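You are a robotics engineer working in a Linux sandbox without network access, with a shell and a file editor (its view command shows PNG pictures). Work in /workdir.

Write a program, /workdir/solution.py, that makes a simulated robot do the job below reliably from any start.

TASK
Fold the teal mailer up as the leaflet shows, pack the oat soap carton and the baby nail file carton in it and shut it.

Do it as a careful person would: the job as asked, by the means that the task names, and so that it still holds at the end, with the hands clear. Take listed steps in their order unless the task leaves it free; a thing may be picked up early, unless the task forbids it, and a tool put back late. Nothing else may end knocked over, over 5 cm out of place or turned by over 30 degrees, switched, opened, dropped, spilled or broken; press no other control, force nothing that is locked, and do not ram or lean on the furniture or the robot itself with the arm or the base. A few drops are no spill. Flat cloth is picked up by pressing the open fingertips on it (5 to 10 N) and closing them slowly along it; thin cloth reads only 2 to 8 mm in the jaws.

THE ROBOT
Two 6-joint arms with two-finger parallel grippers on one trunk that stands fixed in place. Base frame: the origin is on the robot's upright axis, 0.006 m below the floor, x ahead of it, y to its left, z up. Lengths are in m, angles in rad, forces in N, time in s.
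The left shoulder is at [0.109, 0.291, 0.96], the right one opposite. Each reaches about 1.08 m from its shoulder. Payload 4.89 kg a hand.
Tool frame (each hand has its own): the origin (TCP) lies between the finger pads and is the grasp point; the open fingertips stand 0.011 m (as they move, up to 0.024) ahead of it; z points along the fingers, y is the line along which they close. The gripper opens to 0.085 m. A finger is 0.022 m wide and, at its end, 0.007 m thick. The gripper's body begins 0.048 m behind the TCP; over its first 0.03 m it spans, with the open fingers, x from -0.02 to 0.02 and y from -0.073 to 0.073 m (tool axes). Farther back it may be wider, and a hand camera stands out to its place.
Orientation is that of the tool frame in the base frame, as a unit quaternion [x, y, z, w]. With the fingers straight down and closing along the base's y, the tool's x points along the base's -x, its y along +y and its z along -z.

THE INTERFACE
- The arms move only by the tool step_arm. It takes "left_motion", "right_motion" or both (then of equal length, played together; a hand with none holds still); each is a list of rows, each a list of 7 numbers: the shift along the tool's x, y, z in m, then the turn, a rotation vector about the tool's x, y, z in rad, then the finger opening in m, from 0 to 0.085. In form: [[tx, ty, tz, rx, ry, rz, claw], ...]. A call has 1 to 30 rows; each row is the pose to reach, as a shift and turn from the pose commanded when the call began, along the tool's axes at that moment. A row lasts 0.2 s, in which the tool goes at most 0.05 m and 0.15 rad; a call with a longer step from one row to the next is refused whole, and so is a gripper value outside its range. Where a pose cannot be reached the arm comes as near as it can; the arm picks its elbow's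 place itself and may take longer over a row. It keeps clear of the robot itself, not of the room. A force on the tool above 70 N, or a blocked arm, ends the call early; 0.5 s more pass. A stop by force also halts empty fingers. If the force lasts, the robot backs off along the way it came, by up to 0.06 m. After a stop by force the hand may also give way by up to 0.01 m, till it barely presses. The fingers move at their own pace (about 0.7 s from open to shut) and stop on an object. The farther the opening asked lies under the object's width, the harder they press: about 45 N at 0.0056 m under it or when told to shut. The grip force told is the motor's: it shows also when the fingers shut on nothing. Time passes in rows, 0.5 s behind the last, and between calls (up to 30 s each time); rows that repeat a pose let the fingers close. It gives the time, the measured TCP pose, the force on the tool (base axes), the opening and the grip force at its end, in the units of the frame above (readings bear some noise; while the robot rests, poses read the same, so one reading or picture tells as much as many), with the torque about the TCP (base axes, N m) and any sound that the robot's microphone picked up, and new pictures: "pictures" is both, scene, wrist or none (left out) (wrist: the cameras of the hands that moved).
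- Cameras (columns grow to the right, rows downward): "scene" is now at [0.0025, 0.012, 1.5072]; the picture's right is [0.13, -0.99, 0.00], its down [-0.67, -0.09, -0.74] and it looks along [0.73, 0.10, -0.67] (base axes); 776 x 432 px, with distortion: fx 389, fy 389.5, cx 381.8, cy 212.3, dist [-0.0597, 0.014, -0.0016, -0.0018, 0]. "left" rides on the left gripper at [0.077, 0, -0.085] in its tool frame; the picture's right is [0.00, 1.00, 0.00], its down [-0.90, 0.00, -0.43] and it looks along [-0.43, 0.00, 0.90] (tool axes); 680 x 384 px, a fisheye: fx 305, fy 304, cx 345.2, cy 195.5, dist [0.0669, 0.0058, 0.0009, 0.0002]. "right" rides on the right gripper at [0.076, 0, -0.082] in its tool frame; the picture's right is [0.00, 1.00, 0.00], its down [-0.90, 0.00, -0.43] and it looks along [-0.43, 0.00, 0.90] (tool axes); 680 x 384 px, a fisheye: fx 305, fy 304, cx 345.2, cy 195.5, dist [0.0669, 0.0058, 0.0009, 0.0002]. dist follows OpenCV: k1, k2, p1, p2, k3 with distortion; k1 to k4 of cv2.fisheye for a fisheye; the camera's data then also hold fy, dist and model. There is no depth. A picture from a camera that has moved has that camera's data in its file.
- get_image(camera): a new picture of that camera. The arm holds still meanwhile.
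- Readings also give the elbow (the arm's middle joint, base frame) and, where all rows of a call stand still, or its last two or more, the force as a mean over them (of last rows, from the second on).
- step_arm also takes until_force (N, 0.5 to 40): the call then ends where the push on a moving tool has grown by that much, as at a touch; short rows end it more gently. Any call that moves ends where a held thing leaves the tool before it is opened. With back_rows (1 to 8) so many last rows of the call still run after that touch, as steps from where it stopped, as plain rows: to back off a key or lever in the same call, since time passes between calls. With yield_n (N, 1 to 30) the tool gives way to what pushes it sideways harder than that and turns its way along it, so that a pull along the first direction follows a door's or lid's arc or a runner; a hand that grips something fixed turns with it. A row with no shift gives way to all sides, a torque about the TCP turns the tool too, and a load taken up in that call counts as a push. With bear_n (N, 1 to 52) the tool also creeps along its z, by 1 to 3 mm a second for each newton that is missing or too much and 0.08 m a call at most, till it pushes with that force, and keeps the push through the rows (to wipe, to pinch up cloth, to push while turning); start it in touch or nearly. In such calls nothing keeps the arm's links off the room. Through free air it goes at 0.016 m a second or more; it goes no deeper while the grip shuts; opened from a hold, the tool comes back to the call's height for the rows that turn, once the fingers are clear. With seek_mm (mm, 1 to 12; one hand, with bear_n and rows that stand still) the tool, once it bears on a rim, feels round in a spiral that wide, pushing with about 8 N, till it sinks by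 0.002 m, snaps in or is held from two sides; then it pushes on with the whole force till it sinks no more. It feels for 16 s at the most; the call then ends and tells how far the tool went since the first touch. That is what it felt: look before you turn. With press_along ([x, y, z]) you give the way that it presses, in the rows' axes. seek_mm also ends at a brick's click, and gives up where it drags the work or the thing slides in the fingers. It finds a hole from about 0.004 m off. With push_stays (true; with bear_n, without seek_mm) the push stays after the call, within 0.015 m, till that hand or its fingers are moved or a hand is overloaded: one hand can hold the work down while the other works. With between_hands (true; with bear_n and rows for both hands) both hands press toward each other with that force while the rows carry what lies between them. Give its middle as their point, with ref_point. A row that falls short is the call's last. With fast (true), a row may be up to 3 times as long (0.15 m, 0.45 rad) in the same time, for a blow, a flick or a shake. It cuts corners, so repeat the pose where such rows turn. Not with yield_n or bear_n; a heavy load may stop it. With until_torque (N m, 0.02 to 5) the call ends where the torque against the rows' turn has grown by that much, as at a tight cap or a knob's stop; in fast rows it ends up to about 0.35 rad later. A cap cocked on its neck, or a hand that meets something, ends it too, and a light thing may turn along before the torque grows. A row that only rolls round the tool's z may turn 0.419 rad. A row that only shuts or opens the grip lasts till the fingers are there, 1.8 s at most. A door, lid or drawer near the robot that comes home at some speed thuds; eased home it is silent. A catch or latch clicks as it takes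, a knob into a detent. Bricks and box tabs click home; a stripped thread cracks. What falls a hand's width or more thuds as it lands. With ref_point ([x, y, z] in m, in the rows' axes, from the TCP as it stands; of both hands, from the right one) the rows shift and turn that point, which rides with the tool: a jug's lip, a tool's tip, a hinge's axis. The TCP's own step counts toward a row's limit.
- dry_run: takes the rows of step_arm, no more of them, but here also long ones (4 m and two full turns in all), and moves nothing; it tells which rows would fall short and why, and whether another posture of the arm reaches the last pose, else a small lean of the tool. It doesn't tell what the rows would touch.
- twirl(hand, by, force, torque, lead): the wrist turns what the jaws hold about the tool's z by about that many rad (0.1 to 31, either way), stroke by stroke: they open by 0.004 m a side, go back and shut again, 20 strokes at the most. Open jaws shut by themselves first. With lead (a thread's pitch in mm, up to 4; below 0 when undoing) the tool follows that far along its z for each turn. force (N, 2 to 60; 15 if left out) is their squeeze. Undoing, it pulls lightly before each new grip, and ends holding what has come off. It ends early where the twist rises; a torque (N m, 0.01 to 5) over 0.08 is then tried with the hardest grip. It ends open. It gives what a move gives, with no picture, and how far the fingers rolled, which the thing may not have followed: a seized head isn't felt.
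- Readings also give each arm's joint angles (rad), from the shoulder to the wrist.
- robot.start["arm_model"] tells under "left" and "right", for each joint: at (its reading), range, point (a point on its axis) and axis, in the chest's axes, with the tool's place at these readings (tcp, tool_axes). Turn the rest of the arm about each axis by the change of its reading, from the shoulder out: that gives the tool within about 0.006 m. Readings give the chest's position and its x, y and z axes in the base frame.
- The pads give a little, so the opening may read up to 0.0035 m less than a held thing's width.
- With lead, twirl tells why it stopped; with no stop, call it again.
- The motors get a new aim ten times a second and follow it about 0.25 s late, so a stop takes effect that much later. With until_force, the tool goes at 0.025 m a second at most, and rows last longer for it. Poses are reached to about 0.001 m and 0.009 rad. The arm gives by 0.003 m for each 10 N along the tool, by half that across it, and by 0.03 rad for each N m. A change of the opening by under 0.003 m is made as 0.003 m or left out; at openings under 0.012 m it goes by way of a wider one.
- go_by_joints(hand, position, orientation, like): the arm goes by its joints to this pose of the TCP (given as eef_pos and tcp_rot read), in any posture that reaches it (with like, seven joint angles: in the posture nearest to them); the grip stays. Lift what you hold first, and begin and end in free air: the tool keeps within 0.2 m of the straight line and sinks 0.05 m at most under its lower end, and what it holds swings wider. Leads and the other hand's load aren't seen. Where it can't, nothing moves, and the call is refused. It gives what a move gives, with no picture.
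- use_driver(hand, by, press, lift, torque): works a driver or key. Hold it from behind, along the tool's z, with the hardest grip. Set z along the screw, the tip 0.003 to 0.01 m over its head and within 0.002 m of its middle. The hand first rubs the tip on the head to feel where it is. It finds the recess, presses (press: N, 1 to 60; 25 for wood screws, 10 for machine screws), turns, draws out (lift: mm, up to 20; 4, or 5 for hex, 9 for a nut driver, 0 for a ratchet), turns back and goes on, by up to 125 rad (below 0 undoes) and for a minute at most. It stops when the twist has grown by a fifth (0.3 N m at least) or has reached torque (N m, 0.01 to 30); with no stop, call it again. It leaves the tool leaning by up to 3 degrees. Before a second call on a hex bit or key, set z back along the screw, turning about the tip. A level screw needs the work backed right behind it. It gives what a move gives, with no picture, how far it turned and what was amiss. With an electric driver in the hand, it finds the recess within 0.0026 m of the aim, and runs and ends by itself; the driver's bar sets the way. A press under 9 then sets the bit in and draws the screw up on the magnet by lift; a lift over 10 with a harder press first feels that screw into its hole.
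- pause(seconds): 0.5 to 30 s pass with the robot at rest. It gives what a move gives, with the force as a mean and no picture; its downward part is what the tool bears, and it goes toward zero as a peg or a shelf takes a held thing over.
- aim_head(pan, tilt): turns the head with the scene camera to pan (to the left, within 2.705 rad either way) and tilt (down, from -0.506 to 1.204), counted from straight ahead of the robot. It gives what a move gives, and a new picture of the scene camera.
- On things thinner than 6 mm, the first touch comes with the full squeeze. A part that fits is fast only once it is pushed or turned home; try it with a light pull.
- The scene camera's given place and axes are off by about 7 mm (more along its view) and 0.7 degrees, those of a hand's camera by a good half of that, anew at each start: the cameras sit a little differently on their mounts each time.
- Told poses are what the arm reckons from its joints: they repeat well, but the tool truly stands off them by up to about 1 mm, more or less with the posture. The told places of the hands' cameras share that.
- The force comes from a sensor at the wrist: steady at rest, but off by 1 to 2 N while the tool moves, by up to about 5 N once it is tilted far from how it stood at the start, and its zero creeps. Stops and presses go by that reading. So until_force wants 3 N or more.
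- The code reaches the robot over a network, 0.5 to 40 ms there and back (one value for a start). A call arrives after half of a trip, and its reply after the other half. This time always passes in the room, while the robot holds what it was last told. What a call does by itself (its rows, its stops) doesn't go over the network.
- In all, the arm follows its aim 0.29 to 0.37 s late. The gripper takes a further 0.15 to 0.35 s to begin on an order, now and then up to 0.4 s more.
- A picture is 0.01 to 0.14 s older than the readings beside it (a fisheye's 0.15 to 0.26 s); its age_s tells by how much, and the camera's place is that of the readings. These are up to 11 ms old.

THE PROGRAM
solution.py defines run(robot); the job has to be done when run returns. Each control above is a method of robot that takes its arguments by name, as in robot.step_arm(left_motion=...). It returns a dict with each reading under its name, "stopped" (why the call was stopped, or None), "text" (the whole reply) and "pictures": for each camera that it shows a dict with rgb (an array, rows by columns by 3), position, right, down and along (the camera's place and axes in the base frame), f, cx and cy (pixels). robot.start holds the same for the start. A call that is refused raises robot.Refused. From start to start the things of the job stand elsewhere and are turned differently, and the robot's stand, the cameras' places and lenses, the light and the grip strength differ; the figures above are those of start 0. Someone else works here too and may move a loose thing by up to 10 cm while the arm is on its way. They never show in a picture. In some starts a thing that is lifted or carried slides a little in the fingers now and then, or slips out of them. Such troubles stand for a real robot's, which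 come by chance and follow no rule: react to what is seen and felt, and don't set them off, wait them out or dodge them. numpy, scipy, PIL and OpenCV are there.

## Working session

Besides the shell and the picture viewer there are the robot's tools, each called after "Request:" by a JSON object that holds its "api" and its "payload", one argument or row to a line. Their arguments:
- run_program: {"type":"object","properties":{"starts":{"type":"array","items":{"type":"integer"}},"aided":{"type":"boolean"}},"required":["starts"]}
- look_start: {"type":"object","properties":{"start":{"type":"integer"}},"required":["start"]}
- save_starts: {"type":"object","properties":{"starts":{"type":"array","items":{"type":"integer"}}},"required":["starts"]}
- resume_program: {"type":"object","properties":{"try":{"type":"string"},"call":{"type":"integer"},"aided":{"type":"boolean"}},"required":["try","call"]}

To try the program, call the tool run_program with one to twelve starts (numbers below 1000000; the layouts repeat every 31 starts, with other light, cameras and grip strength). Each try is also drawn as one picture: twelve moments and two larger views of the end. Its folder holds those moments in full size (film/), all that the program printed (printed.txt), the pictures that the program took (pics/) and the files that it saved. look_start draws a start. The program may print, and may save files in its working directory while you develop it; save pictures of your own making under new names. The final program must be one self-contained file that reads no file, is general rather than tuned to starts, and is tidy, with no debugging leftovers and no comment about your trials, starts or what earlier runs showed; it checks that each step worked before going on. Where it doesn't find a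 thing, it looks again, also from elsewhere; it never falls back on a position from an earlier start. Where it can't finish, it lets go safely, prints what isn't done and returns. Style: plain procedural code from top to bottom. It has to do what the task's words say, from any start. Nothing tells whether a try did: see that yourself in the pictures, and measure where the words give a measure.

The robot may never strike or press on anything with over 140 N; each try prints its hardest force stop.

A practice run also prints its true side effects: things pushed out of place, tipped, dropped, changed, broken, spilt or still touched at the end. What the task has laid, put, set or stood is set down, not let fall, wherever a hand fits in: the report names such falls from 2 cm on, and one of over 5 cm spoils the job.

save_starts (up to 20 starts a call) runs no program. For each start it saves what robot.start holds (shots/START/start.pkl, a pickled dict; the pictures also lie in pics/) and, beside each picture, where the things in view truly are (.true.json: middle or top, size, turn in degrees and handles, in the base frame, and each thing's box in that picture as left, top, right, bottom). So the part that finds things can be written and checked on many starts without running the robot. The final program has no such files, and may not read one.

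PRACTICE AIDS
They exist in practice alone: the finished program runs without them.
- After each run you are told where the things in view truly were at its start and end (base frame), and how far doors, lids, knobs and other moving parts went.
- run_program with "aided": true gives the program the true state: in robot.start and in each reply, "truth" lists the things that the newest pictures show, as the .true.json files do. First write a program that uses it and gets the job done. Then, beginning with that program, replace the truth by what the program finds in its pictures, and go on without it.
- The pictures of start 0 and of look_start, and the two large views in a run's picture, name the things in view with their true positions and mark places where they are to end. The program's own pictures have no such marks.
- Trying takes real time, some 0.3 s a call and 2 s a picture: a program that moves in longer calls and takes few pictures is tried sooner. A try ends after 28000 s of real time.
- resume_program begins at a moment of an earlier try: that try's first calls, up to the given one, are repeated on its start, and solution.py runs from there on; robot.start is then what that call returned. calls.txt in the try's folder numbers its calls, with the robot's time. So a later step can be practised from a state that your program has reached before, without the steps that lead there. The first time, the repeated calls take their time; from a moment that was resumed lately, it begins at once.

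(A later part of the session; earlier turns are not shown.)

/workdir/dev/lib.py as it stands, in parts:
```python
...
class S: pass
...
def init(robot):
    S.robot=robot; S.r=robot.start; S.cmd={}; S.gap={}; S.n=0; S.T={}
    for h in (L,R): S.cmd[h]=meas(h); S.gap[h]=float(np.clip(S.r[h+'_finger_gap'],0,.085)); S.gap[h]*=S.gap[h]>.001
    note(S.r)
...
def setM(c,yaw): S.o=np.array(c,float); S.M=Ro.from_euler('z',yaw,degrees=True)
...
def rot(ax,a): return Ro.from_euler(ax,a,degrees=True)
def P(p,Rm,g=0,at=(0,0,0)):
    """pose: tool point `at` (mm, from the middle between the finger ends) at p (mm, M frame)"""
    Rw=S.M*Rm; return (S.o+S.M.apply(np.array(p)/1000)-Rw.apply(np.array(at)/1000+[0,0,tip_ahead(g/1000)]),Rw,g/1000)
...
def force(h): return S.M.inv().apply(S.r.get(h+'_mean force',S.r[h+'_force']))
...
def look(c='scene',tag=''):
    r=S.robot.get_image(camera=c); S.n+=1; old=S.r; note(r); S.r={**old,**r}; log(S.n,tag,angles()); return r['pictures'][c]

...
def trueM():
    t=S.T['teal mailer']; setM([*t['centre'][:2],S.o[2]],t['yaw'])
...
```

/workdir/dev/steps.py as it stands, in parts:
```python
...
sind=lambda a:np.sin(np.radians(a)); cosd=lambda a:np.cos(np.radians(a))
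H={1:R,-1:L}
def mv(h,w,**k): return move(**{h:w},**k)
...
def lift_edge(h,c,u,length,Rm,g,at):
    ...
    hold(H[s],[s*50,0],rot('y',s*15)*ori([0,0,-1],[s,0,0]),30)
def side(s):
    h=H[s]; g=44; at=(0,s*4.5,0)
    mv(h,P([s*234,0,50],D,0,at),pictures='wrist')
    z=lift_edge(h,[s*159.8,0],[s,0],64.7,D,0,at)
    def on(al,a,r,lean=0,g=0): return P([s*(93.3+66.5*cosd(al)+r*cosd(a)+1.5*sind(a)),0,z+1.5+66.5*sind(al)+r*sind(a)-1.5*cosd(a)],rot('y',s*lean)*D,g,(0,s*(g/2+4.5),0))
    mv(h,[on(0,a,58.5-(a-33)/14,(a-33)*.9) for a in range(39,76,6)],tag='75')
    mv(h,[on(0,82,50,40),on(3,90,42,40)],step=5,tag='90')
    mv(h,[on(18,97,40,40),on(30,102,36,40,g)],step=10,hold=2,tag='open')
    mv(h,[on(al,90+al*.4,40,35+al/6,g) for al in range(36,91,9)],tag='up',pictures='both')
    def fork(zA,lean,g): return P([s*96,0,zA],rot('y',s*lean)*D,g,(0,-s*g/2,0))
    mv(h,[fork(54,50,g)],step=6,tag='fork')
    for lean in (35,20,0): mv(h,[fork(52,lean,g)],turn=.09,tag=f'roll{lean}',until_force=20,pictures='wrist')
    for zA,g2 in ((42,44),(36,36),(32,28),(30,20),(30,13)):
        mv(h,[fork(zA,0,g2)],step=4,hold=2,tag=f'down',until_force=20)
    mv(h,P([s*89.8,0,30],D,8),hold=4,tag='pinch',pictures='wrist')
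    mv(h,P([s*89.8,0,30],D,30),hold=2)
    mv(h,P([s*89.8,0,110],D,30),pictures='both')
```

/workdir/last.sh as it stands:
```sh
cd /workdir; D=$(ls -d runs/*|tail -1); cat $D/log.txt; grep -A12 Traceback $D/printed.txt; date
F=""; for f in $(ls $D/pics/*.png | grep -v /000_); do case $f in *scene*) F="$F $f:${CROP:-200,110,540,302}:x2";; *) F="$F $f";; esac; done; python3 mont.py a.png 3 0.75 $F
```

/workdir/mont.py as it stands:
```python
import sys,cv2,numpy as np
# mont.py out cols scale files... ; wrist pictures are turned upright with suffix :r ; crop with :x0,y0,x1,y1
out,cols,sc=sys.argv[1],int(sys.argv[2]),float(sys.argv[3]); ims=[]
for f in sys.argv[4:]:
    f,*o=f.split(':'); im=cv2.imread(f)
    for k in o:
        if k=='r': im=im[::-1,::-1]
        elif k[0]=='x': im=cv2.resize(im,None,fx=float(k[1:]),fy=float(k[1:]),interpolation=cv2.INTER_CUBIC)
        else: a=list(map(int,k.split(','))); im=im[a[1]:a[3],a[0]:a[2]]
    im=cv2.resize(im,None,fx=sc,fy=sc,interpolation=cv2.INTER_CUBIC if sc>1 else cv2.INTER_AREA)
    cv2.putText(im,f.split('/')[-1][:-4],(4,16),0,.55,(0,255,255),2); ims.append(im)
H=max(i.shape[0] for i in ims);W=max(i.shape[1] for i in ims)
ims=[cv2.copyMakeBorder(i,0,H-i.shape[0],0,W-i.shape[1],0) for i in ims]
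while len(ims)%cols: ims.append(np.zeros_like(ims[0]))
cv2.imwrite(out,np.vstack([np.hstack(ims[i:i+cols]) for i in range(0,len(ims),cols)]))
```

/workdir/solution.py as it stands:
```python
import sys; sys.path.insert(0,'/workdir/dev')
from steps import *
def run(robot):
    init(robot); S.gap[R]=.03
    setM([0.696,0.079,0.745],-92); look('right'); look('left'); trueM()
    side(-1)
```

```bash
cd /workdir && sh last.sh | cut -c1-250
```

```text
1  bw=60 fw=69 lbe=84 lfe=84 rbe=82 rfe=83
2  bw=60 fw=69 lbe=84 lfe=84 rbe=82 rfe=83
3  l[-238.4  -0.3  50.8] F[0.2 0.4 -0.3] g0.0  bw=60 fw=69 lfe=84 rbe=82 rfe=83 M[-0.  1.  2.] -92.0 0
4  l[-237.3  -0.6  10.3] F[0.2 0.3 -0.2] g0.0  bw=60 fw=69 lbe=84 lfe=84 rbe=82 rfe=83 
5  l[-237.2  0.   0.8] F[-0.1 0.8 1.5] g0.0 STOP bw=60 fw=69 lbe=84 lfe=84 rbe=82 rfe=83 
z 0.8128542576480988
6  l[-228.8  -0.2  0.7] F[-9.5 -1.1 1.2] g0.0  bw=60 fw=69 lbe=84 lfe=84 rbe=82 rfe=83 
7 9 l[-227.9  -0.4  9.7] F[-9. -1.2 0.2] g0.0  bw=60 fw=69 lbe=84 lfe=84 liw=4 lwt=4 rbe=82 rfe=83 
8 21 l[-224.6  -0.3  22.6] F[-10.4 -1.6  2.3] g0.0  bw=60 fw=69 lbe=84 lfe=84 liw=11 lwt=10 rbe=82 rfe=83 
9 33 l[-219.2  0.2  33.8] F[-10.6 -1.2  3.5] g0.0  bw=60 fw=69 lbe=84 lfe=84 liw=18 lwt=14 rbe=82 rfe=83 
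10 75 l[-179.7  0.3  53.7] F[-3.3 1.4 2.3] g0.0  bw=60 fw=69 lbe=84 lfe=84 liw=67 lwt=11 rbe=82 rfe=83 
11 90 l[-164.9  -0.3  44.9] F[-2.1 -0.1 -0.4] g0.0  bw=60 fw=69 lbe=84 lfe=84 liw=83 low=1 lwt=10 rbe=82 rfe=83 
12 open l[-165.7  0.  54.1] F[-2.  0.4 -1. ] g44.1  bw=60 fw=69 lbe=84 lfe=84 liw=80 low=19 lwt=10 rbe=82 rfe=83 
13 up l[-89.1  0.8 82.9] F[-5.7 -0.7 4.2] g44.9  bw=60 fw=69 lbe=100 lfe=102 liw=104 llw=50 low=52 lwt=12 rbe=82 rfe=83 
14 fork l[-82.7  0.6 72.1] F[-3.9 0.9 3.3] g46.4  bw=61 fw=70 lbe=110 lfe=114 liw=103 llw=50 low=61 lwt=11 rbe=82 rfe=83 
15 roll35 l[-79.  0.6 66.2] F[-2.6 0.7 2.3] g46.4  bw=61 fw=69 lbe=103 lfe=107 liw=102 llw=50 low=62 lwt=10 rbe=82 rfe=83 
16 roll20 l[-75.5  0.3 61.5] F[-3.2 -1.  4.1] g46.4  bw=61 fw=69 lbe=106 lfe=110 liw=102 llw=50 low=65 lwt=10 rbe=82 rfe=83 
17 roll0 l[-73.5  0.5 54.5] F[-2.3 1.7 5. ] g46.8  bw=63 fw=71 lbe=116 lfe=121 liw=102 llw=50 low=70 lwt=10 rbe=82 rfe=83 
18 down l[-73.6  0.7 43.6] F[-0.  1.  6.8] g47.2  bw=63 fw=70 lbe=111 lfe=116 liw=102 llw=50 low=68 lwt=9 rbe=82 rfe=83 
19 down l[-76.7  0.5 40.3] F[0.7 0.2 10.2] g41.0 STOP stopped in row 4 (left hand): the held thing left the tool; the commanded pose is now the measured one bw=62 fw=69 lbe=98 lfe=100 liw=103 llw=50 low=61 lwt=9 rbe=82 rfe=83 
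20 down l[-83.5  0.5 38.3] F[-1.7 -1.5 15.1] g35.5  bw=62 fw=69 lbe=87 lfe=87 liw=104 llw=50 low=53 lwt=9 rbe=82 rfe=83 
21 down l[-87.1  0.7 37.5] F[-3.7 -2.7 16.5] g35.1  bw=63 fw=69 lbe=80 lfe=82 liw=105 llw=50 low=49 lwt=9 rbe=82 rfe=83 
22 down l[-90.5  0.4 36.5] F[-2.4 -2.2 14.2] g35.1  bw=64 fw=69 lbe=76 lfe=82 liw=105 llw=50 low=46 lwt=9 rbe=82 rfe=83 
23 pinch l[-90.7  0.5 36.1] F[-3.4 -2. 13.3] g35.1  bw=64 fw=69 lbe=77 lfe=82 liw=106 llw=50 low=46 lwt=9 rbe=82 rfe=83 
24  l[-91.3  0.8 36. ] F[-2.2 -1.2 12.8] g35.1  bw=64 fw=69 lbe=77 lfe=82 liw=106 llw=50 low=45 lwt=9 rbe=82 rfe=83 
25  l[-89.8  0.4 109.3] F[0.4 0.7 -0.5] g36.7 STOP stopped in row 2 (left hand): the held thing left the tool; the commanded pose is now the measured one bw=64 fw=69 lbe=77 lfe=82 liw=63 llw=50 low=36 lwt=2 rbe=82 rfe=83 
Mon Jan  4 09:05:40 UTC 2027
```

View /workdir/a.png

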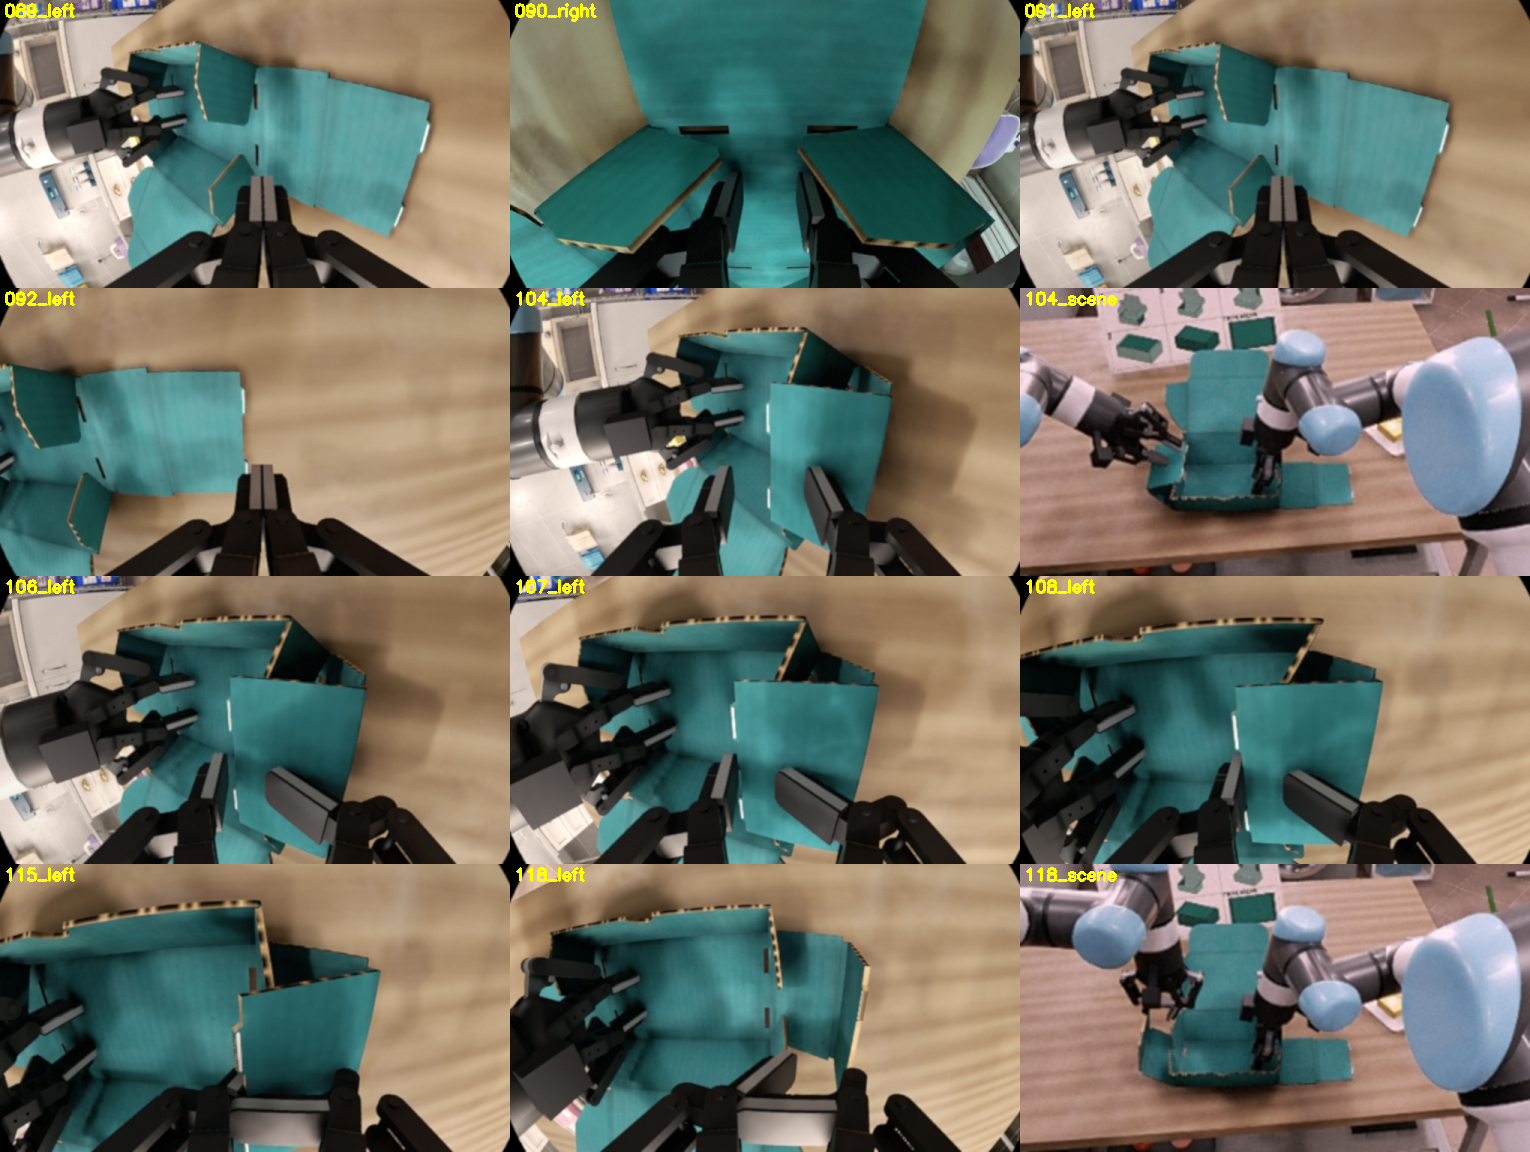

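```bash
cd /workdir && python3 - <<'EOF'
s=open('dev/steps.py').read()
a=s.index("def side(s)")
s=s[:a]+'''def catch(s,X,Y,length,t):
    h=H[s]; g=44; at=(0,-s*g/2,0); R0=rot('y',s*8)*D
    mv(h,P([s*(X+length+8),Y,50],R0,g,at),pictures='wrist')
    z=lift_edge(h,[s*X,Y],[s,0],length,R0,g,at)
    def on(a,r): return P([s*(X+r*cosd(a)+1.5*sind(a)),Y,z+1.5+r*sind(a)-1.5*cosd(a)],R0,g,at)
    mv(h,[on(a,length-6-(a-33)/4) for a in range(39,94,6)],tag='93')
def side(s):
    h=H[s]; g=44; t=40
    catch(s,160,0,64.5,t)
    def pinch(al,g,up=0): return P([s*(93.3+69*cosd(al)),0,1.5+69*sind(al)+t+up],D,g)
    mv(h,[pinch(0,44),pinch(0,0)],hold=2,tag='pinch')
    mv(h,[pinch(a,0) for a in range(9,91,9)],hold=12,tag='up',pictures='wrist')
    mv(h,[pinch(a,0) for a in (80,70,60)]+[pinch(60,44)]*2,tag='open')
    def fork(al,r,lean,g): return P([s*(93.3+r*cosd(al)+2.5*sind(al)),0,1.5+r*sind(al)-2.5*cosd(al)],rot('y',s*lean)*D,g,(0,-s*g/2,0))
    mv(h,[pinch(60,44,40),P([s*215,0,135],rot('y',s*25)*D,g),P([s*195,0,60],rot('y',s*50)*D,g)],tag='out',pictures='wrist')
    for al in (50,70,90): mv(h,[fork(al-10,50,50,g)]*(al>50)+[fork(al,50,50,g)],step=8,tag=f'fork{al}',pictures='wrist')
    for lean in (35,20,0): mv(h,[fork(90,50,lean,g)],turn=.09,tag=f'roll{lean}',until_force=20,pictures='wrist')
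    for zA,g2 in ((42,44),(36,36),(32,28),(30,20),(30,13)):
        mv(h,[fork(90,zA,0,g2)],step=4,hold=2,tag=f'down',until_force=20,pictures='wrist' if g2 in(36,20) else None)
    mv(h,P([s*89.8,0,30],D,8),hold=4,tag='pinch',pictures='wrist')
    mv(h,P([s*89.8,0,30],D,30),hold=2)
    mv(h,P([s*89.8,0,110],D,30),pictures='both')
'''
open('dev/steps.py','w').write(s)
EOF
sed -i 's/3 0.75/4 0.55/' last.sh
```

```text
(no output)
```

Request:
{"api": "resume_program", "payload": {
  "try": "021_start17",
  "call": 63,
  "aided": true
}}

```text
start 17: the program ran to its end; ended at 205 s after 29 calls; force stops 0; side effects: gift box is still touched; gift box left inner is still touched; picture: runs/023_start17/film.png
truly, at the start (base frame, m): teal mailer middle [0.696, 0.079, 0.747], turned -92.0 degrees; oat soap carton middle [0.836, -0.267, 0.759], turned 30.0 degrees; teal mailer inside top [0.7, 0.079, 0.748], turned -92.0 degrees; baby nail file carton middle [0.916, -0.221, 0.758], turned 30.0 degrees; teal mailer left inner wall middle [0.702, 0.273, 0.747], turned to -0.0 degrees (shut 90.0, open 0.0); teal mailer left wall top middle [0.701, 0.238, 0.747], turned to -0.0 degrees (shut 90.0, open 0.0); teal mailer left outer wall middle [0.7, 0.204, 0.747], turned to 0.0 degrees (shut 90.0, open 0.0); teal mailer left front ear middle [0.613, 0.196, 0.747], turned to -0.0 degrees (shut 90.0, open 0.0); teal mailer left back ear middle [0.786, 0.191, 0.747], turned to 0.0 degrees (shut 90.0, open 0.0); teal mailer front wall middle [0.608, 0.081, 0.747], turned to -0.0 degrees (shut 90.0, open 0.0); teal mailer right inner wall middle [0.69, -0.115, 0.747], turned to -0.0 degrees (shut 90.0, open 0.0); teal mailer right front ear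 middle [0.606, -0.034, 0.747], turned to -0.0 degrees (shut 90.0, open 0.0); teal mailer left lid wing middle [0.874, 0.178, 0.747], turned to 0.0 degrees (shut 90.0, open 0.0); teal mailer back wall middle [0.784, 0.076, 0.747], turned to -0.0 degrees (shut 90.0, open 0.0); teal mailer right wall top middle [0.691, -0.081, 0.747], turned to -0.0 degrees (shut 90.0, open 0.0); teal mailer right outer wall middle [0.692, -0.046, 0.747], turned to 0.0 degrees (shut 90.0, open 0.0)
truly, at the end (base frame, m): teal mailer middle [0.7, 0.079, 0.747], turned -91.0 degrees; oat soap carton middle [0.836, -0.267, 0.759], turned 30.0 degrees; teal mailer inside top [0.704, 0.079, 0.748], turned -91.0 degrees; baby nail file carton middle [0.916, -0.221, 0.758], turned 30.0 degrees; teal mailer left inner wall middle [0.703, 0.187, 0.834], turned to 60.4 degrees (shut 90.0, open 0.0); teal mailer right front ear middle [0.65, -0.013, 0.785], turned to 82.7 degrees (shut 90.0, open 0.0); teal mailer right back ear middle [0.75, -0.016, 0.786], turned to 81.7 degrees (shut 90.0, open 0.0); teal mailer right outer wall middle [0.697, -0.046, 0.747], turned to 0.2 degrees (shut 90.0, open 0.0); teal mailer left wall top middle [0.703, 0.203, 0.806], turned to 1.7 degrees (shut 90.0, open 0.0); teal mailer front wall middle [0.63, 0.081, 0.775], turned to 64.0 degrees (shut 90.0, open 0.0); teal mailer back wall middle [0.774, 0.077, 0.773], turned to 56.7 degrees (shut 90.0, open 0.0); teal mailer left front ear middle [0.655, 0.173, 0.785], turned to 84.0 degrees (shut 90.0, open 0.0); teal mailer left outer wall middle [0.703, 0.187, 0.775], turned to 62.0 degrees (shut 90.0, open 0.0); teal mailer left back ear middle [0.755, 0.17, 0.786], turned to 83.7 degrees (shut 90.0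, open 0.0); teal mailer right wall top middle [0.696, -0.081, 0.747], turned to -0.0 degrees (shut 90.0, open 0.0); teal mailer left lid wing middle [0.831, 0.172, 0.844], turned to 50.2 degrees (shut 90.0, open 0.0)
truly, parts that move: teal mailer left inner wall turns from 90 (shut) to 0 (open) degrees: -0 at the start, -0 to 101.5 on the way, 60.4 at the end; teal mailer left wall top turns from 90 (shut) to 0 (open) degrees: -0 at the start, -3.1 to 13.5 on the way, 1.7 at the end; teal mailer left outer wall turns from 90 (shut) to 0 (open) degrees: 0 at the start, 0 to 101.3 on the way, 62 at the end; teal mailer left front ear turns from 90 (shut) to 0 (open) degrees: -0 at the start, -0 to 121 on the way, 84 at the end; teal mailer left back ear turns from 90 (shut) to 0 (open) degrees: 0 at the start, 0 to 112.3 on the way, 83.7 at the end; teal mailer front wall turns from 90 (shut) to 0 (open) degrees: -0 at the start, -0 to 69.1 on the way, 64 at the end; teal mailer right inner wall turns from 90 (shut) to 0 (open) degrees: -0 at the start, -0 to -0 on the way, -0 at the end; teal mailer right front ear turns from 90 (shut) to 0 (open) degrees: -0 at the start, -0 to 82.7 on the way, 82.7 at the end
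```

```bash
cd /workdir && sh last.sh | sed 's/ rbe=82 rfe=83//; s/llw=50 //' | cut -c1-250
```

```text
1  bw=60 fw=69 lbe=84 lfe=84 llw=50
2  bw=60 fw=69 lbe=84 lfe=84 llw=50
3  l[-210.8  -0.5  53.5] F[-0.1 0.2 -0.2] g44.5  bw=60 fw=69 lbe=84 lfe=84 M[-0.  1.  2.] -92.0 0
4  l[-210.7  -0.5  13.3] F[-0.5 0.4 0. ] g44.5  bw=60 fw=69 lbe=84 lfe=84 
5  l[-210.5  -0.3  4.6] F[-0.2 -0.6 1.2] g44.9 STOP bw=60 fw=69 lbe=84 lfe=84 
z 1.5933313825493562
6  l[-201.2  -0.   4.6] F[-3.  0.2 0.3] g44.9  bw=60 fw=69 lbe=84 lfe=84 
7  l[-200.2  0.   5. ] F[-10.8 -1.1 -0.4] g45.6  bw=60 fw=69 lbe=84 lfe=84 
8 9 l[-199.6  0.1  13.6] F[-10.4  1.  0.5] g45.6  bw=60 fw=69 lbe=84 lfe=84 liw=4 lwt=4 
9 21 l[-196.1  0.1  26.5] F[-10.5  0.  2. ] g45.6  bw=60 fw=69 lbe=84 lfe=84 liw=11 lwt=10 
10 33 l[-190.5  0.1  37.7] F[-11.6  0.8  4.6] g46.0  bw=60 fw=69 lbe=84 lfe=84 liw=19 lwt=14 
11 93 l[-138.8  -0.3  50. ] F[-1.9 -0.2 0.6] g44.9  bw=60 fw=69 lbe=84 lfe=84 liw=83 lwt=10 
12 pinch l[-162.9  -0.1  41.8] F[0.3 2.1 0.8] g2.7  bw=60 fw=69 lbe=84 lfe=84 liw=80 lwt=9 M[-0.  1.  2.] -91.0 0
13 up l[-94.6  0.3 110.5] F[-1.9 2.9 0.5] g3.1  bw=60 fw=69 lbe=89 lfe=89 liw=5 low=89 lwt=-3 
14 open l[-128.4  -0.2 101.1] F[0.6 0.3 0.2] g44.1  bw=60 fw=69 lbe=84 lfe=84 liw=28 low=51 
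15 out l[-195.9  0.3  59.8] F[-0.7 0.4 -0.5] g44.1  bw=60 fw=69 lbe=84 lfe=84 liw=28 low=46 
16 fork50 l[-114.   0.  55.2] F[-2.1 1.  0.6] g44.1  bw=60 fw=69 lbe=88 lfe=88 liw=28 low=87 
17 fork70 l[-99.1  0.5 64.3] F[-2.3 0.4 -1.1] g44.1  bw=60 fw=69 lbe=94 lfe=96 liw=34 low=92 lwt=3 
18 fork90 l[-82.7  0.3 68.4] F[-2.4 0.7 -0.5] g44.1  bw=60 fw=69 lbe=102 lfe=107 liw=42 low=96 lwt=6 
19 roll35 l[-78.9  0.7 65.2] F[-2.8 -0.5 0.3] g44.1  bw=60 fw=68 lbe=106 lfe=112 liw=58 low=98 lwt=9 
20 roll20 l[-76.4  0.2 60.3] F[-2.2 -0.4 2.1] g44.1  bw=60 fw=66 lbe=110 lfe=120 liw=74 low=100 lwt=13 
21 roll0 l[-70.5  0.2 60. ] F[7.5 -3. 16.8] g46.0  bw=59 fw=64 lbe=112 lfe=121 liw=86 low=101 lwt=11 
22 down l[-74.9  1.3 49.1] F[-0.5 0.2 13.3] g47.2  bw=56 fw=64 lbe=98 lfe=93 liw=97 low=92 lwt=4 
23 down l[-78.6  1.  41.6] F[-2.7 1.4 11.8] g41.0  bw=57 fw=64 lbe=96 lfe=98 liw=99 low=94 lwt=7 
24 down l[-82.2  1.1 40.7] F[-0.9 -0.7 15.2] g34.7  bw=57 fw=64 lbe=98 lfe=100 liw=91 low=95 lwt=4 
25 down l[-87.3  1.1 40.3] F[-2.3 -2. 17.1] g35.1  bw=57 fw=64 lbe=90 lfe=90 liw=96 low=90 lwt=4 
26 down l[-91.2  1.2 39.8] F[-3.1 -1.7 14.9] g35.1  bw=57 fw=64 lbe=88 lfe=88 liw=100 low=87 lwt=4 
27 pinch l[-91.3  1.2 39.7] F[-3.5 -2.2 17.5] g35.1  bw=57 fw=64 lbe=88 lfe=88 liw=101 low=87 lwt=4 
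28  l[-92.1  1.2 39.6] F[-4.1 -3.7 19.1] g35.1  bw=57 fw=64 lbe=87 lfe=88 liw=102 low=86 lwt=5 
29  l[-90.1 -0.3 110. ] F[0.3 0.4 0.1] g35.9 STOP stopped in row 2 (left hand): the held thing left the tool; the commanded pose is now the measured one bw=57 fw=64 lbe=84 lfe=84 liw=60 low=62 lwt=2 
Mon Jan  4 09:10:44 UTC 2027
```

View /workdir/a.png

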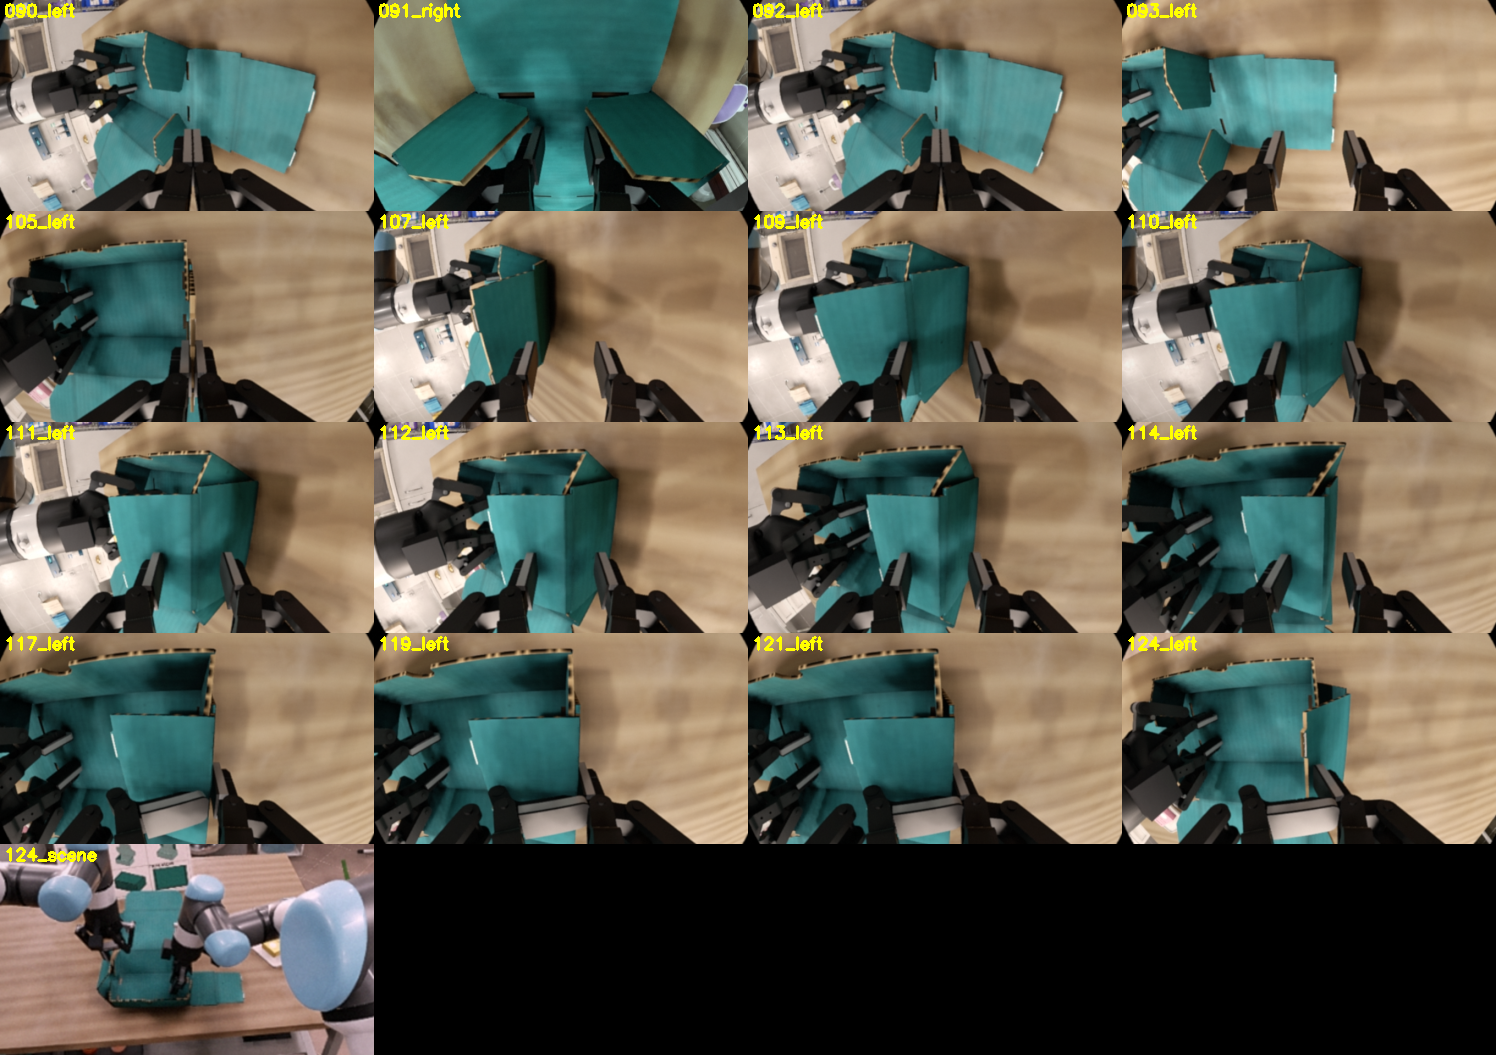

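```bash
cd /workdir && for r in 012 013 014; do echo == $r; sed -n 5,40p runs/${r}_start17/solution.py | cut -c1-200; tail -32 runs/${r}_start17/log.txt | cut -c1-130; done
```

```text
== 012
    init(robot)
    setM([0.696,0.079,0.745],-92); trueM()
    D=ori([0,0,-1],[0,-1,0]); RL=rot('y',-45)*ori([0,0,-1],[-1,0,0])
    move(shift(L,[0,0,20]))
    move(P([-105,0,20],RL,70))
    move(P([-105,0,-10],RL,70),step=3,until_force=4)
    press(L,30)
    at=(-11,0,0); RR=rot('y',3)*D
    def on(a,r): a=np.radians(a); return P([30,-56.5-r*np.cos(a)-1.5*np.sin(a),3+r*np.sin(a)-1.5*np.cos(a)],RR,0,at)
    move(None,P([30,-115,50],RR,0,at),pictures='scene')
    for top in (120,130,140,150,160,170,177):
        move(None,[on(a,50) for a in np.linspace(60,top,20)],step=8,hold=3,tag=f'push{top}',until_force=15)
        st=S.r['stopped']
        move(None,[on(a,52) for a in np.linspace(top-10,50,10)],step=15,hold=3,tag='rel')
        if st: break
    look(); report()
1  l[2.8 76.9 11.2] F[-3.5 -0.1 6.3] g73.7  fw=61 M[1. 1. 2.] -91.0 0
2  l[-101.7  -2.4  11.1] F[4.9 4.9 18.3] g69.4  fw=64 M[-74.9 -61.3   2. ] -82.0 0
3  l[-102.  -2.4  11.3] F[-0.5 -0.1 1.5] g68.3 STOP fw=64 
4 press l[-101.9  -1.5  10.9] F[1.4 -5.5 25.7] g71.0  fw=64 
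5  r[30.4 -126.2  50.4] F[0.6 -0.5 0.5] g0.0  fw=78 
6 push120 r[30.4 -43.9 48.3] F[-0.1 0.3 0.8] g0.0  fw=68 rfe=1 M[-75.  -60.3   2. ] -82.0 0
7 rel r[29.9 -102.  42.7] F[-0.6 1.3 0.3] g0.0  fw=68 rfe=1 
8 push130 r[30.4 -36.4 43.8] F[-0.5 0.2 0.5] g0.0  fw=68 rfe=1 
9 rel r[30.3 -102.2  42.5] F[-0.  0.5 0.6] g0.0  fw=68 rfe=1 
10 push140 r[30. -30.6 37.1] F[-0.3 0.1 0.6] g0.0  fw=68 rfe=1 
11 rel r[29.8 -102.2  43.1] F[0.2 0.7 0.5] g0.0  fw=68 rfe=1 
12 push150 r[29.9 -25.1 30.1] F[-0.6 1.3 0.7] g0.0  fw=68 rfe=1 
13 rel r[30.3 -102.1  42.4] F[-0.5 0.6 0.5] g0.0  fw=68 rfe=1 
14 push160 r[30.5 -21.2 22.5] F[-0.5 0.4 0.6] g0.0  fw=68 rfe=1 
15 rel r[29.8 -102.3  42.8] F[-0.  0.9 0.7] g0.0  fw=68 rfe=1 
16 push170 r[30. -18.3 14.3] F[-0.2 0.4 0.6] g0.0  fw=68 rfe=1 
17 rel r[30.4 -102.1  42.5] F[-0.4 0.2 1. ] g0.0  fw=68 rfe=1 
18 push177 r[30.1 -17.4  8. ] F[-0.1 0.6 0.8] g0.0  fw=68 rfe=1 
19 rel r[30.5 -102.2  42.5] F[-0.4 0.8 0.7] g0.0  fw=68 rfe=1 
20  fw=68 rfe=1
20  l[-102.3  -1.  10.9] F[1.7 -3.2 30.1] g71.0 r[30.5 -102.2  42.5] F[-0.4 0.8 0.7] g0.0  fw=68 rfe=1 
== 013
    init(robot)
    setM([0.696,0.079,0.745],-92); trueM()
    D=ori([0,0,-1],[0,-1,0]); RL=rot('y',-45)*ori([0,0,-1],[-1,0,0])
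    release(L)
    move(P([-105,0,26],RL,70))
    move(P([-105,0,-10],RL,70),step=3,until_force=4)
    press(L,30)
    at=(-11,0,0); RR=rot('y',3)*D
    def on(a,r): a=np.radians(a); return P([30,-56.5-r*np.cos(a)-1.5*np.sin(a),3+r*np.sin(a)-1.5*np.cos(a)],RR,0,at)
    move(None,P([30,-115,50],RR,0,at),pictures='scene')
    for top in (120,130,140,150,160,170,177):
        move(None,[on(a,50) for a in np.linspace(60,top,20)],step=8,hold=3,tag=f'push{top}',until_force=15)
        st=S.r['stopped']
        move(None,[on(a,52) for a in np.linspace(top-10,50,10)],step=15,hold=3,tag='rel')
        if st: break
    look(); report()
1 release l[4. 76.7 22.6] F[-1.  0.2 -1.1] g73.7  fw=61 M[0. 0. 2.] -91.0 0
2  l[-105.3  -0.6  25.9] F[-0.4 0.2 -1. ] g70.6  fw=61 
3  l[-105.4  -0.4  11.6] F[-0.4 0.4 0.1] g71.0 STOP fw=61 
4 press l[-105.   1.1  10.7] F[-0.3 -4.6 25.1] g71.8  fw=61 M[1. 0. 2.] -91.0 0
5  r[30.3 -125.5  49.3] F[-0.1 0.3 -0.1] g0.0  fw=61 
6 push120 r[30.4 -45.  47.1] F[0. -3.7 2.5] g0.0  fw=117 lfe=-38 M[-0.  1.  2.] -91.0 0
7 rel r[30.5 -101.3  41.5] F[-0.8 0.4 0.6] g0.0  fw=71 lfe=-16 
8 push130 r[30.2 -36.6 42.9] F[-0.8 -2.8 3.3] g0.0  fw=128 lfe=-42 
9 rel r[29.8 -101.8  41.7] F[0.2 0.1 0.9] g0.0  fw=74 lfe=-20 
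10 push140 r[30. -30.2 37.8] F[-1.6 -3.  4.7] g0.0  fw=137 lfe=-40 rfe=-3 
11 rel r[30.5 -102.  42. ] F[-0.2 0.9 0.7] g0.0  fw=134 lfe=-40 rfe=-2 
12 push150 r[30.4 -26.5 32. ] F[0.9 -7.7 7.9] g0.0  fw=145 lfe=-43 rfe=-17 M[-0.  2.  2.] -91.0 0
13 rel r[30.1 -101.7  41.9] F[-0.4 0.3 0.2] g0.0  fw=134 lfe=-40 rfe=-4 
14 push160 r[30.5 -27.5 33.9] F[-1.3 -2.8 1.2] g0.0 STOP fw=142 lfe=-42 rfe=-14 M[-0.  2.  2.] -90.0 0
15 rel r[29.2 -100.9  41.1] F[-0.5 0.1 0.5] g0.0  fw=134 lfe=-40 rfe=-4 
16  fw=134 lfe=-40 rfe=-4
16  l[-105.3  2.3  10.8] F[0.6 -2. 29.6] g72.2 r[29.2 -100.9  41.1] F[-0.5 0.1 0.5] g0.0  fw=134 lfe=-40 rfe=-4 
== 014
    init(robot)
    setM([0.696,0.079,0.745],-92); trueM()
    D=ori([0,0,-1],[0,-1,0]); RL=rot('y',-45)*ori([0,0,-1],[-1,0,0])
    at=(-11,0,0); RR=rot('y',20)*D
    def on(a,r): a=np.radians(a); return P([30,-56.5-r*np.cos(a)-1.5*np.sin(a),5+r*np.sin(a)-1.5*np.cos(a)],RR,0,at)
    move(None,P([30,-115,50],RR,0,at),pictures='scene')
    lib.report=lambda *a:0; fw=lambda:S.T['teal mailer front wall']['now']
    for top,w in ((80,0),(90,0),(110,0),(110,0),(110,0),(110,5),(110,20),(130,0),(130,0),(130,0),(130,3),(130,10),(130,30),(130,30)):
        move(None,[on(a,50) for a in np.linspace(60,top,12)],step=8,hold=3)
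        a=[top,w,fw(),force(R)]
        if w: note(robot.pause(seconds=w)); a+=[fw(),force(R)]
        move(None,[on(a,52) for a in np.linspace(top-10,50,8)],step=15,hold=3)
        a+=['rel',fw(),force(R)]; note(robot.pause(seconds=5)); log(*a,fw())
    for i in range(3): note(robot.pause(seconds=30)); log(fw())
1  r[29.8 -125.8  50. ] F[0.9 1.5 -0.2] g0.0  fw=61 M[0. 0. 2.] -91.0 0
80 0 80.9 [-0.5 -0.2  0.2] rel 60.9 [0.5 1.9 0.3] 60.9
90 0 88.9 [-0.7  0.7  1.1] rel 60.9 [0.8 2.  0.6] 60.9
110 0 108.6 [-0.8 -0.8  1.1] rel 60.9 [0.4 2.2 0.6] 60.9
110 0 108.5 [-0.4 -0.7  0.6] rel 60.9 [-0.   1.9  0.3] 60.9
110 0 108.7 [-1.  -0.7  0.9] rel 60.9 [-0.3  2.3  0.8] 60.9
110 5 108.4 [-0.7 -1.1  1.4] 108.4 [-0.7 -1.   1.3] rel 60.9 [0.4 2.2 0.5] 60.9
110 20 108.7 [-0.7 -1.3  1. ] 108.8 [-0.6 -1.4  1. ] rel 60.9 [0.1 2.3 0.3] 60.9
130 0 128.4 [-1.1 -1.5  1.9] rel 67.5 [0.8 2.1 0.2] 67.5
130 0 128.5 [-1.2 -0.8  1.9] rel 70.7 [0.2 2.2 0.7] 70.7
130 0 128.4 [-0.6 -1.8  1.3] rel 72.6 [0.3 2.  0.6] 72.6
130 3 128.9 [-1.1 -1.   1.6] 128.8 [-0.5 -0.8  1.6] rel 75.5 [-0.3  2.2  1.1] 75.5
130 10 128.9 [ 1.5 -1.   1.3] 128.7 [ 0.  -0.6  1.4] rel 76.1 [-0.2  2.4  0.7] 76.1
130 30 128.3 [ 1.6 -0.9  1.4] 128.5 [ 1.1 -0.9  1.4] rel 76.1 [-0.1  2.   0.4] 76.1
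130 30 128.9 [-1.6 -0.8  2. ] 128.7 [-0.8 -0.4  2.1] rel 76.3 [-0.1  2.5  0.2] 76.3
76.3
76.3
76.3
```

```bash
cd /workdir
python3 - <<'EOF'
s=open('dev/steps.py').read()
a=s.index("    def fork(al,r,lean,g)")
s=s[:a]+'''    mv(h,[pinch(60,44,40),P([s*215,0,135],rot('y',s*25)*D,60),P([s*205,0,62],rot('y',s*54)*D,60)],tag='out',pictures='wrist')
def roll(s):
    h=H[s]
    def B(al,psi,r): return np.array([93.3+69.5*cosd(al)+r*cosd(psi)+1.5*sind(psi),1.5+69.5*sind(al)+r*sind(psi)-1.5*cosd(psi)])
    def upper(b,lean,g): return P([s*b[0],0,b[1]],rot('y',s*lean)*D,g,(0,s*g/2,0))
    def fork(psi,r,zA):
        b=B(90,psi,r); d=b-[96,zA]; return upper(b,np.degrees(np.arctan2(d[1],-d[0])),np.hypot(*d))
    mv(h,[upper(B(a,a+28,48),54,60) for a in range(32,89,8)],step=15,tag='rise',pictures='wrist')
    for w in ((135,46,56),(150,44,50),(165,42,43),(180,40,42),(190,39,41),(200,39,40),(210,38,38),(220,38,36),(230,38,34),(240,38,33),(250,38,33)):
        mv(h,fork(*w),step=4,hold=1,tag=str(w[0]),pictures='wrist' if w[0] in (150,180,200,220,240) else None)
        if force(h)[2]>12: break
    else:
        mv(h,P([s*89.8,0,32],D,8),hold=4,tag='pinch',pictures='wrist')
        mv(h,P([s*89.8,0,32],D,30),hold=2)
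        mv(h,P([s*89.8,0,110],D,30),pictures='both')
'''
open('dev/steps.py','w').write(s)
EOF
cat > solution.py <<'EOF'
import sys; sys.path.insert(0,'/workdir/dev')
from steps import *
def run(robot):
    init(robot); S.gap[R]=.03
    setM([0.696,0.079,0.745],-92); look('right'); look('left'); trueM()
    roll(-1)
EOF
```

```text
(no output)
```

Request:
{"api": "resume_program", "payload": {
  "try": "023_start17",
  "call": 78,
  "aided": true
}}

```text
start 17: the program ran to its end; ended at 203 s after 14 calls; force stops 0; side effects: gift box is still touched; gift box left side is still touched; gift box left inner is still touched; picture: runs/024_start17/film.png
truly, at the start (base frame, m): teal mailer middle [0.696, 0.079, 0.747], turned -92.0 degrees; oat soap carton middle [0.836, -0.267, 0.759], turned 30.0 degrees; teal mailer inside top [0.7, 0.079, 0.748], turned -92.0 degrees; baby nail file carton middle [0.916, -0.221, 0.758], turned 30.0 degrees; teal mailer left inner wall middle [0.702, 0.273, 0.747], turned to -0.0 degrees (shut 90.0, open 0.0); teal mailer left wall top middle [0.701, 0.238, 0.747], turned to -0.0 degrees (shut 90.0, open 0.0); teal mailer left outer wall middle [0.7, 0.204, 0.747], turned to 0.0 degrees (shut 90.0, open 0.0); teal mailer left front ear middle [0.613, 0.196, 0.747], turned to -0.0 degrees (shut 90.0, open 0.0); teal mailer left back ear middle [0.786, 0.191, 0.747], turned to 0.0 degrees (shut 90.0, open 0.0); teal mailer front wall middle [0.608, 0.081, 0.747], turned to -0.0 degrees (shut 90.0, open 0.0); teal mailer right inner wall middle [0.69, -0.115, 0.747], turned to -0.0 degrees (shut 90.0, open 0.0); teal mailer right front ear middle [0.606, -0.034, 0.747], turned to -0.0 degrees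 (shut 90.0, open 0.0); teal mailer left lid wing middle [0.874, 0.178, 0.747], turned to 0.0 degrees (shut 90.0, open 0.0); teal mailer back wall middle [0.784, 0.076, 0.747], turned to -0.0 degrees (shut 90.0, open 0.0); teal mailer right wall top middle [0.691, -0.081, 0.747], turned to -0.0 degrees (shut 90.0, open 0.0); teal mailer right outer wall middle [0.692, -0.046, 0.747], turned to 0.0 degrees (shut 90.0, open 0.0)
truly, at the end (base frame, m): teal mailer middle [0.7, 0.079, 0.747], turned -91.0 degrees; oat soap carton middle [0.836, -0.267, 0.759], turned 30.0 degrees; teal mailer inside top [0.704, 0.079, 0.748], turned -91.0 degrees; teal mailer left wall top middle [0.702, 0.171, 0.813], turned to 22.6 degrees (shut 90.0, open 0.0); teal mailer left inner wall middle [0.702, 0.149, 0.794], turned to 114.0 degrees (shut 90.0, open 0.0); teal mailer left outer wall middle [0.702, 0.172, 0.779], turned to 89.7 degrees (shut 90.0, open 0.0); teal mailer left front ear middle [0.658, 0.17, 0.784], turned to 89.6 degrees (shut 90.0, open 0.0); teal mailer right front ear middle [0.654, -0.013, 0.784], turned to 82.7 degrees (shut 90.0, open 0.0); teal mailer right back ear middle [0.747, -0.016, 0.785], turned to 81.7 degrees (shut 90.0, open 0.0); teal mailer right outer wall middle [0.697, -0.046, 0.747], turned to 0.2 degrees (shut 90.0, open 0.0); teal mailer front wall middle [0.632, 0.081, 0.776], turned to 69.3 degrees (shut 90.0, open 0.0); teal mailer back wall middle [0.772, 0.077, 0.775], turned to 60.9 degrees (shut 90.0, open 0.0); teal mailer right wall top middle [0.696, -0.081, 0.747], turned to -0.0 degrees (shut 90.0, open 0.0); teal mailer left lid wing middle [0.824, 0.173, 0.849], turned to 50.3 degrees (shut 90.0, open 0.0); teal mailer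 right inner wall middle [0.695, -0.115, 0.747], turned to -0.0 degrees (shut 90.0, open 0.0); teal mailer right lid wing middle [0.829, -0.03, 0.835], turned to 0.0 degrees (shut 90.0, open 0.0)
truly, parts that move: teal mailer left inner wall turns from 90 (shut) to 0 (open) degrees: -0 at the start, -0 to 118.6 on the way, 114 at the end; teal mailer left wall top turns from 90 (shut) to 0 (open) degrees: -0 at the start, -3.1 to 22.6 on the way, 22.6 at the end; teal mailer left outer wall turns from 90 (shut) to 0 (open) degrees: 0 at the start, 0 to 92.2 on the way, 89.7 at the end; teal mailer left front ear turns from 90 (shut) to 0 (open) degrees: -0 at the start, -0 to 95.5 on the way, 89.6 at the end; teal mailer left back ear turns from 90 (shut) to 0 (open) degrees: 0 at the start, 0 to 94.2 on the way, 89.8 at the end; teal mailer front wall turns from 90 (shut) to 0 (open) degrees: -0 at the start, -0 to 69.3 on the way, 69.3 at the end; teal mailer right inner wall turns from 90 (shut) to 0 (open) degrees: -0 at the start, -0 to -0 on the way, -0 at the end; teal mailer right front ear turns from 90 (shut) to 0 (open) degrees: -0 at the start, -0 to 82.7 on the way, 82.7 at the end
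```

```bash
cd /workdir && sh last.sh | sed 's/ rbe=82 rfe=83//; s/llw=50 //' | cut -c1-250
```

```text
1  bw=60 fw=69 lbe=84 lfe=84 liw=28 low=46
2  bw=60 fw=69 lbe=84 lfe=84 liw=28 low=46
3 rise l[-93.1 -1.4 90.7] F[-1.5 0.4 -1.4] g60.1  bw=60 fw=69 lbe=84 lfe=86 liw=41 low=81 lwt=4 M[0. 0. 2.] -91.0 0
4 135 l[-78.8 -1.3 81.2] F[-1.4 -0. -0.2] g60.1  bw=60 fw=69 lbe=88 lfe=89 liw=44 low=88 lwt=4 
5 150 l[-75.6 -1.4 72.8] F[-1.  1.4 0.3] g60.1  bw=60 fw=69 lbe=88 lfe=89 liw=56 low=88 lwt=7 
6 165 l[-74.6 -0.9 64.2] F[-1. -0.7 0.7] g57.7  bw=60 fw=69 lbe=88 lfe=89 liw=68 low=88 lwt=9 
7 180 l[-74.4 -1.1 58.2] F[-1.1 -0.8 0.6] g53.4  bw=60 fw=69 lbe=94 lfe=96 liw=75 low=92 lwt=11 
8 190 l[-75.3 -0.8 54.7] F[-0.7 0.1 1.2] g48.8  bw=60 fw=69 lbe=92 lfe=92 liw=86 low=91 lwt=12 
9 200 l[-76.1 -1.1 50.6] F[-0.7 -0.9 1.4] g44.9  bw=60 fw=69 lbe=91 lfe=91 liw=98 low=90 lwt=11 
10 210 l[-77.2 -1.2 47.1] F[-0.1 1.3 1.1] g40.2  bw=60 fw=69 lbe=90 lfe=89 liw=107 low=90 lwt=11 
11 220 l[-78.7 -1.1 43.6] F[2.6 -1.  2. ] g35.1  bw=60 fw=69 lbe=89 lfe=89 liw=117 low=90 lwt=10 
12 230 l[-78.4 -1.1 42.6] F[7.8 0.7 7.2] g33.1  bw=60 fw=69 lbe=90 lfe=90 liw=119 low=90 lwt=12 
13 240 l[-79.  -1.  41.7] F[13.6 -2.5 10.4] g31.6  bw=60 fw=69 lbe=90 lfe=90 liw=117 low=90 lwt=17 
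14 250 l[-79.6 -0.9 41.7] F[18.4 0.3 12.5] g30.8  bw=61 fw=69 lbe=90 lfe=90 liw=114 low=90 lwt=23 
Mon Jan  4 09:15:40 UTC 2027
```

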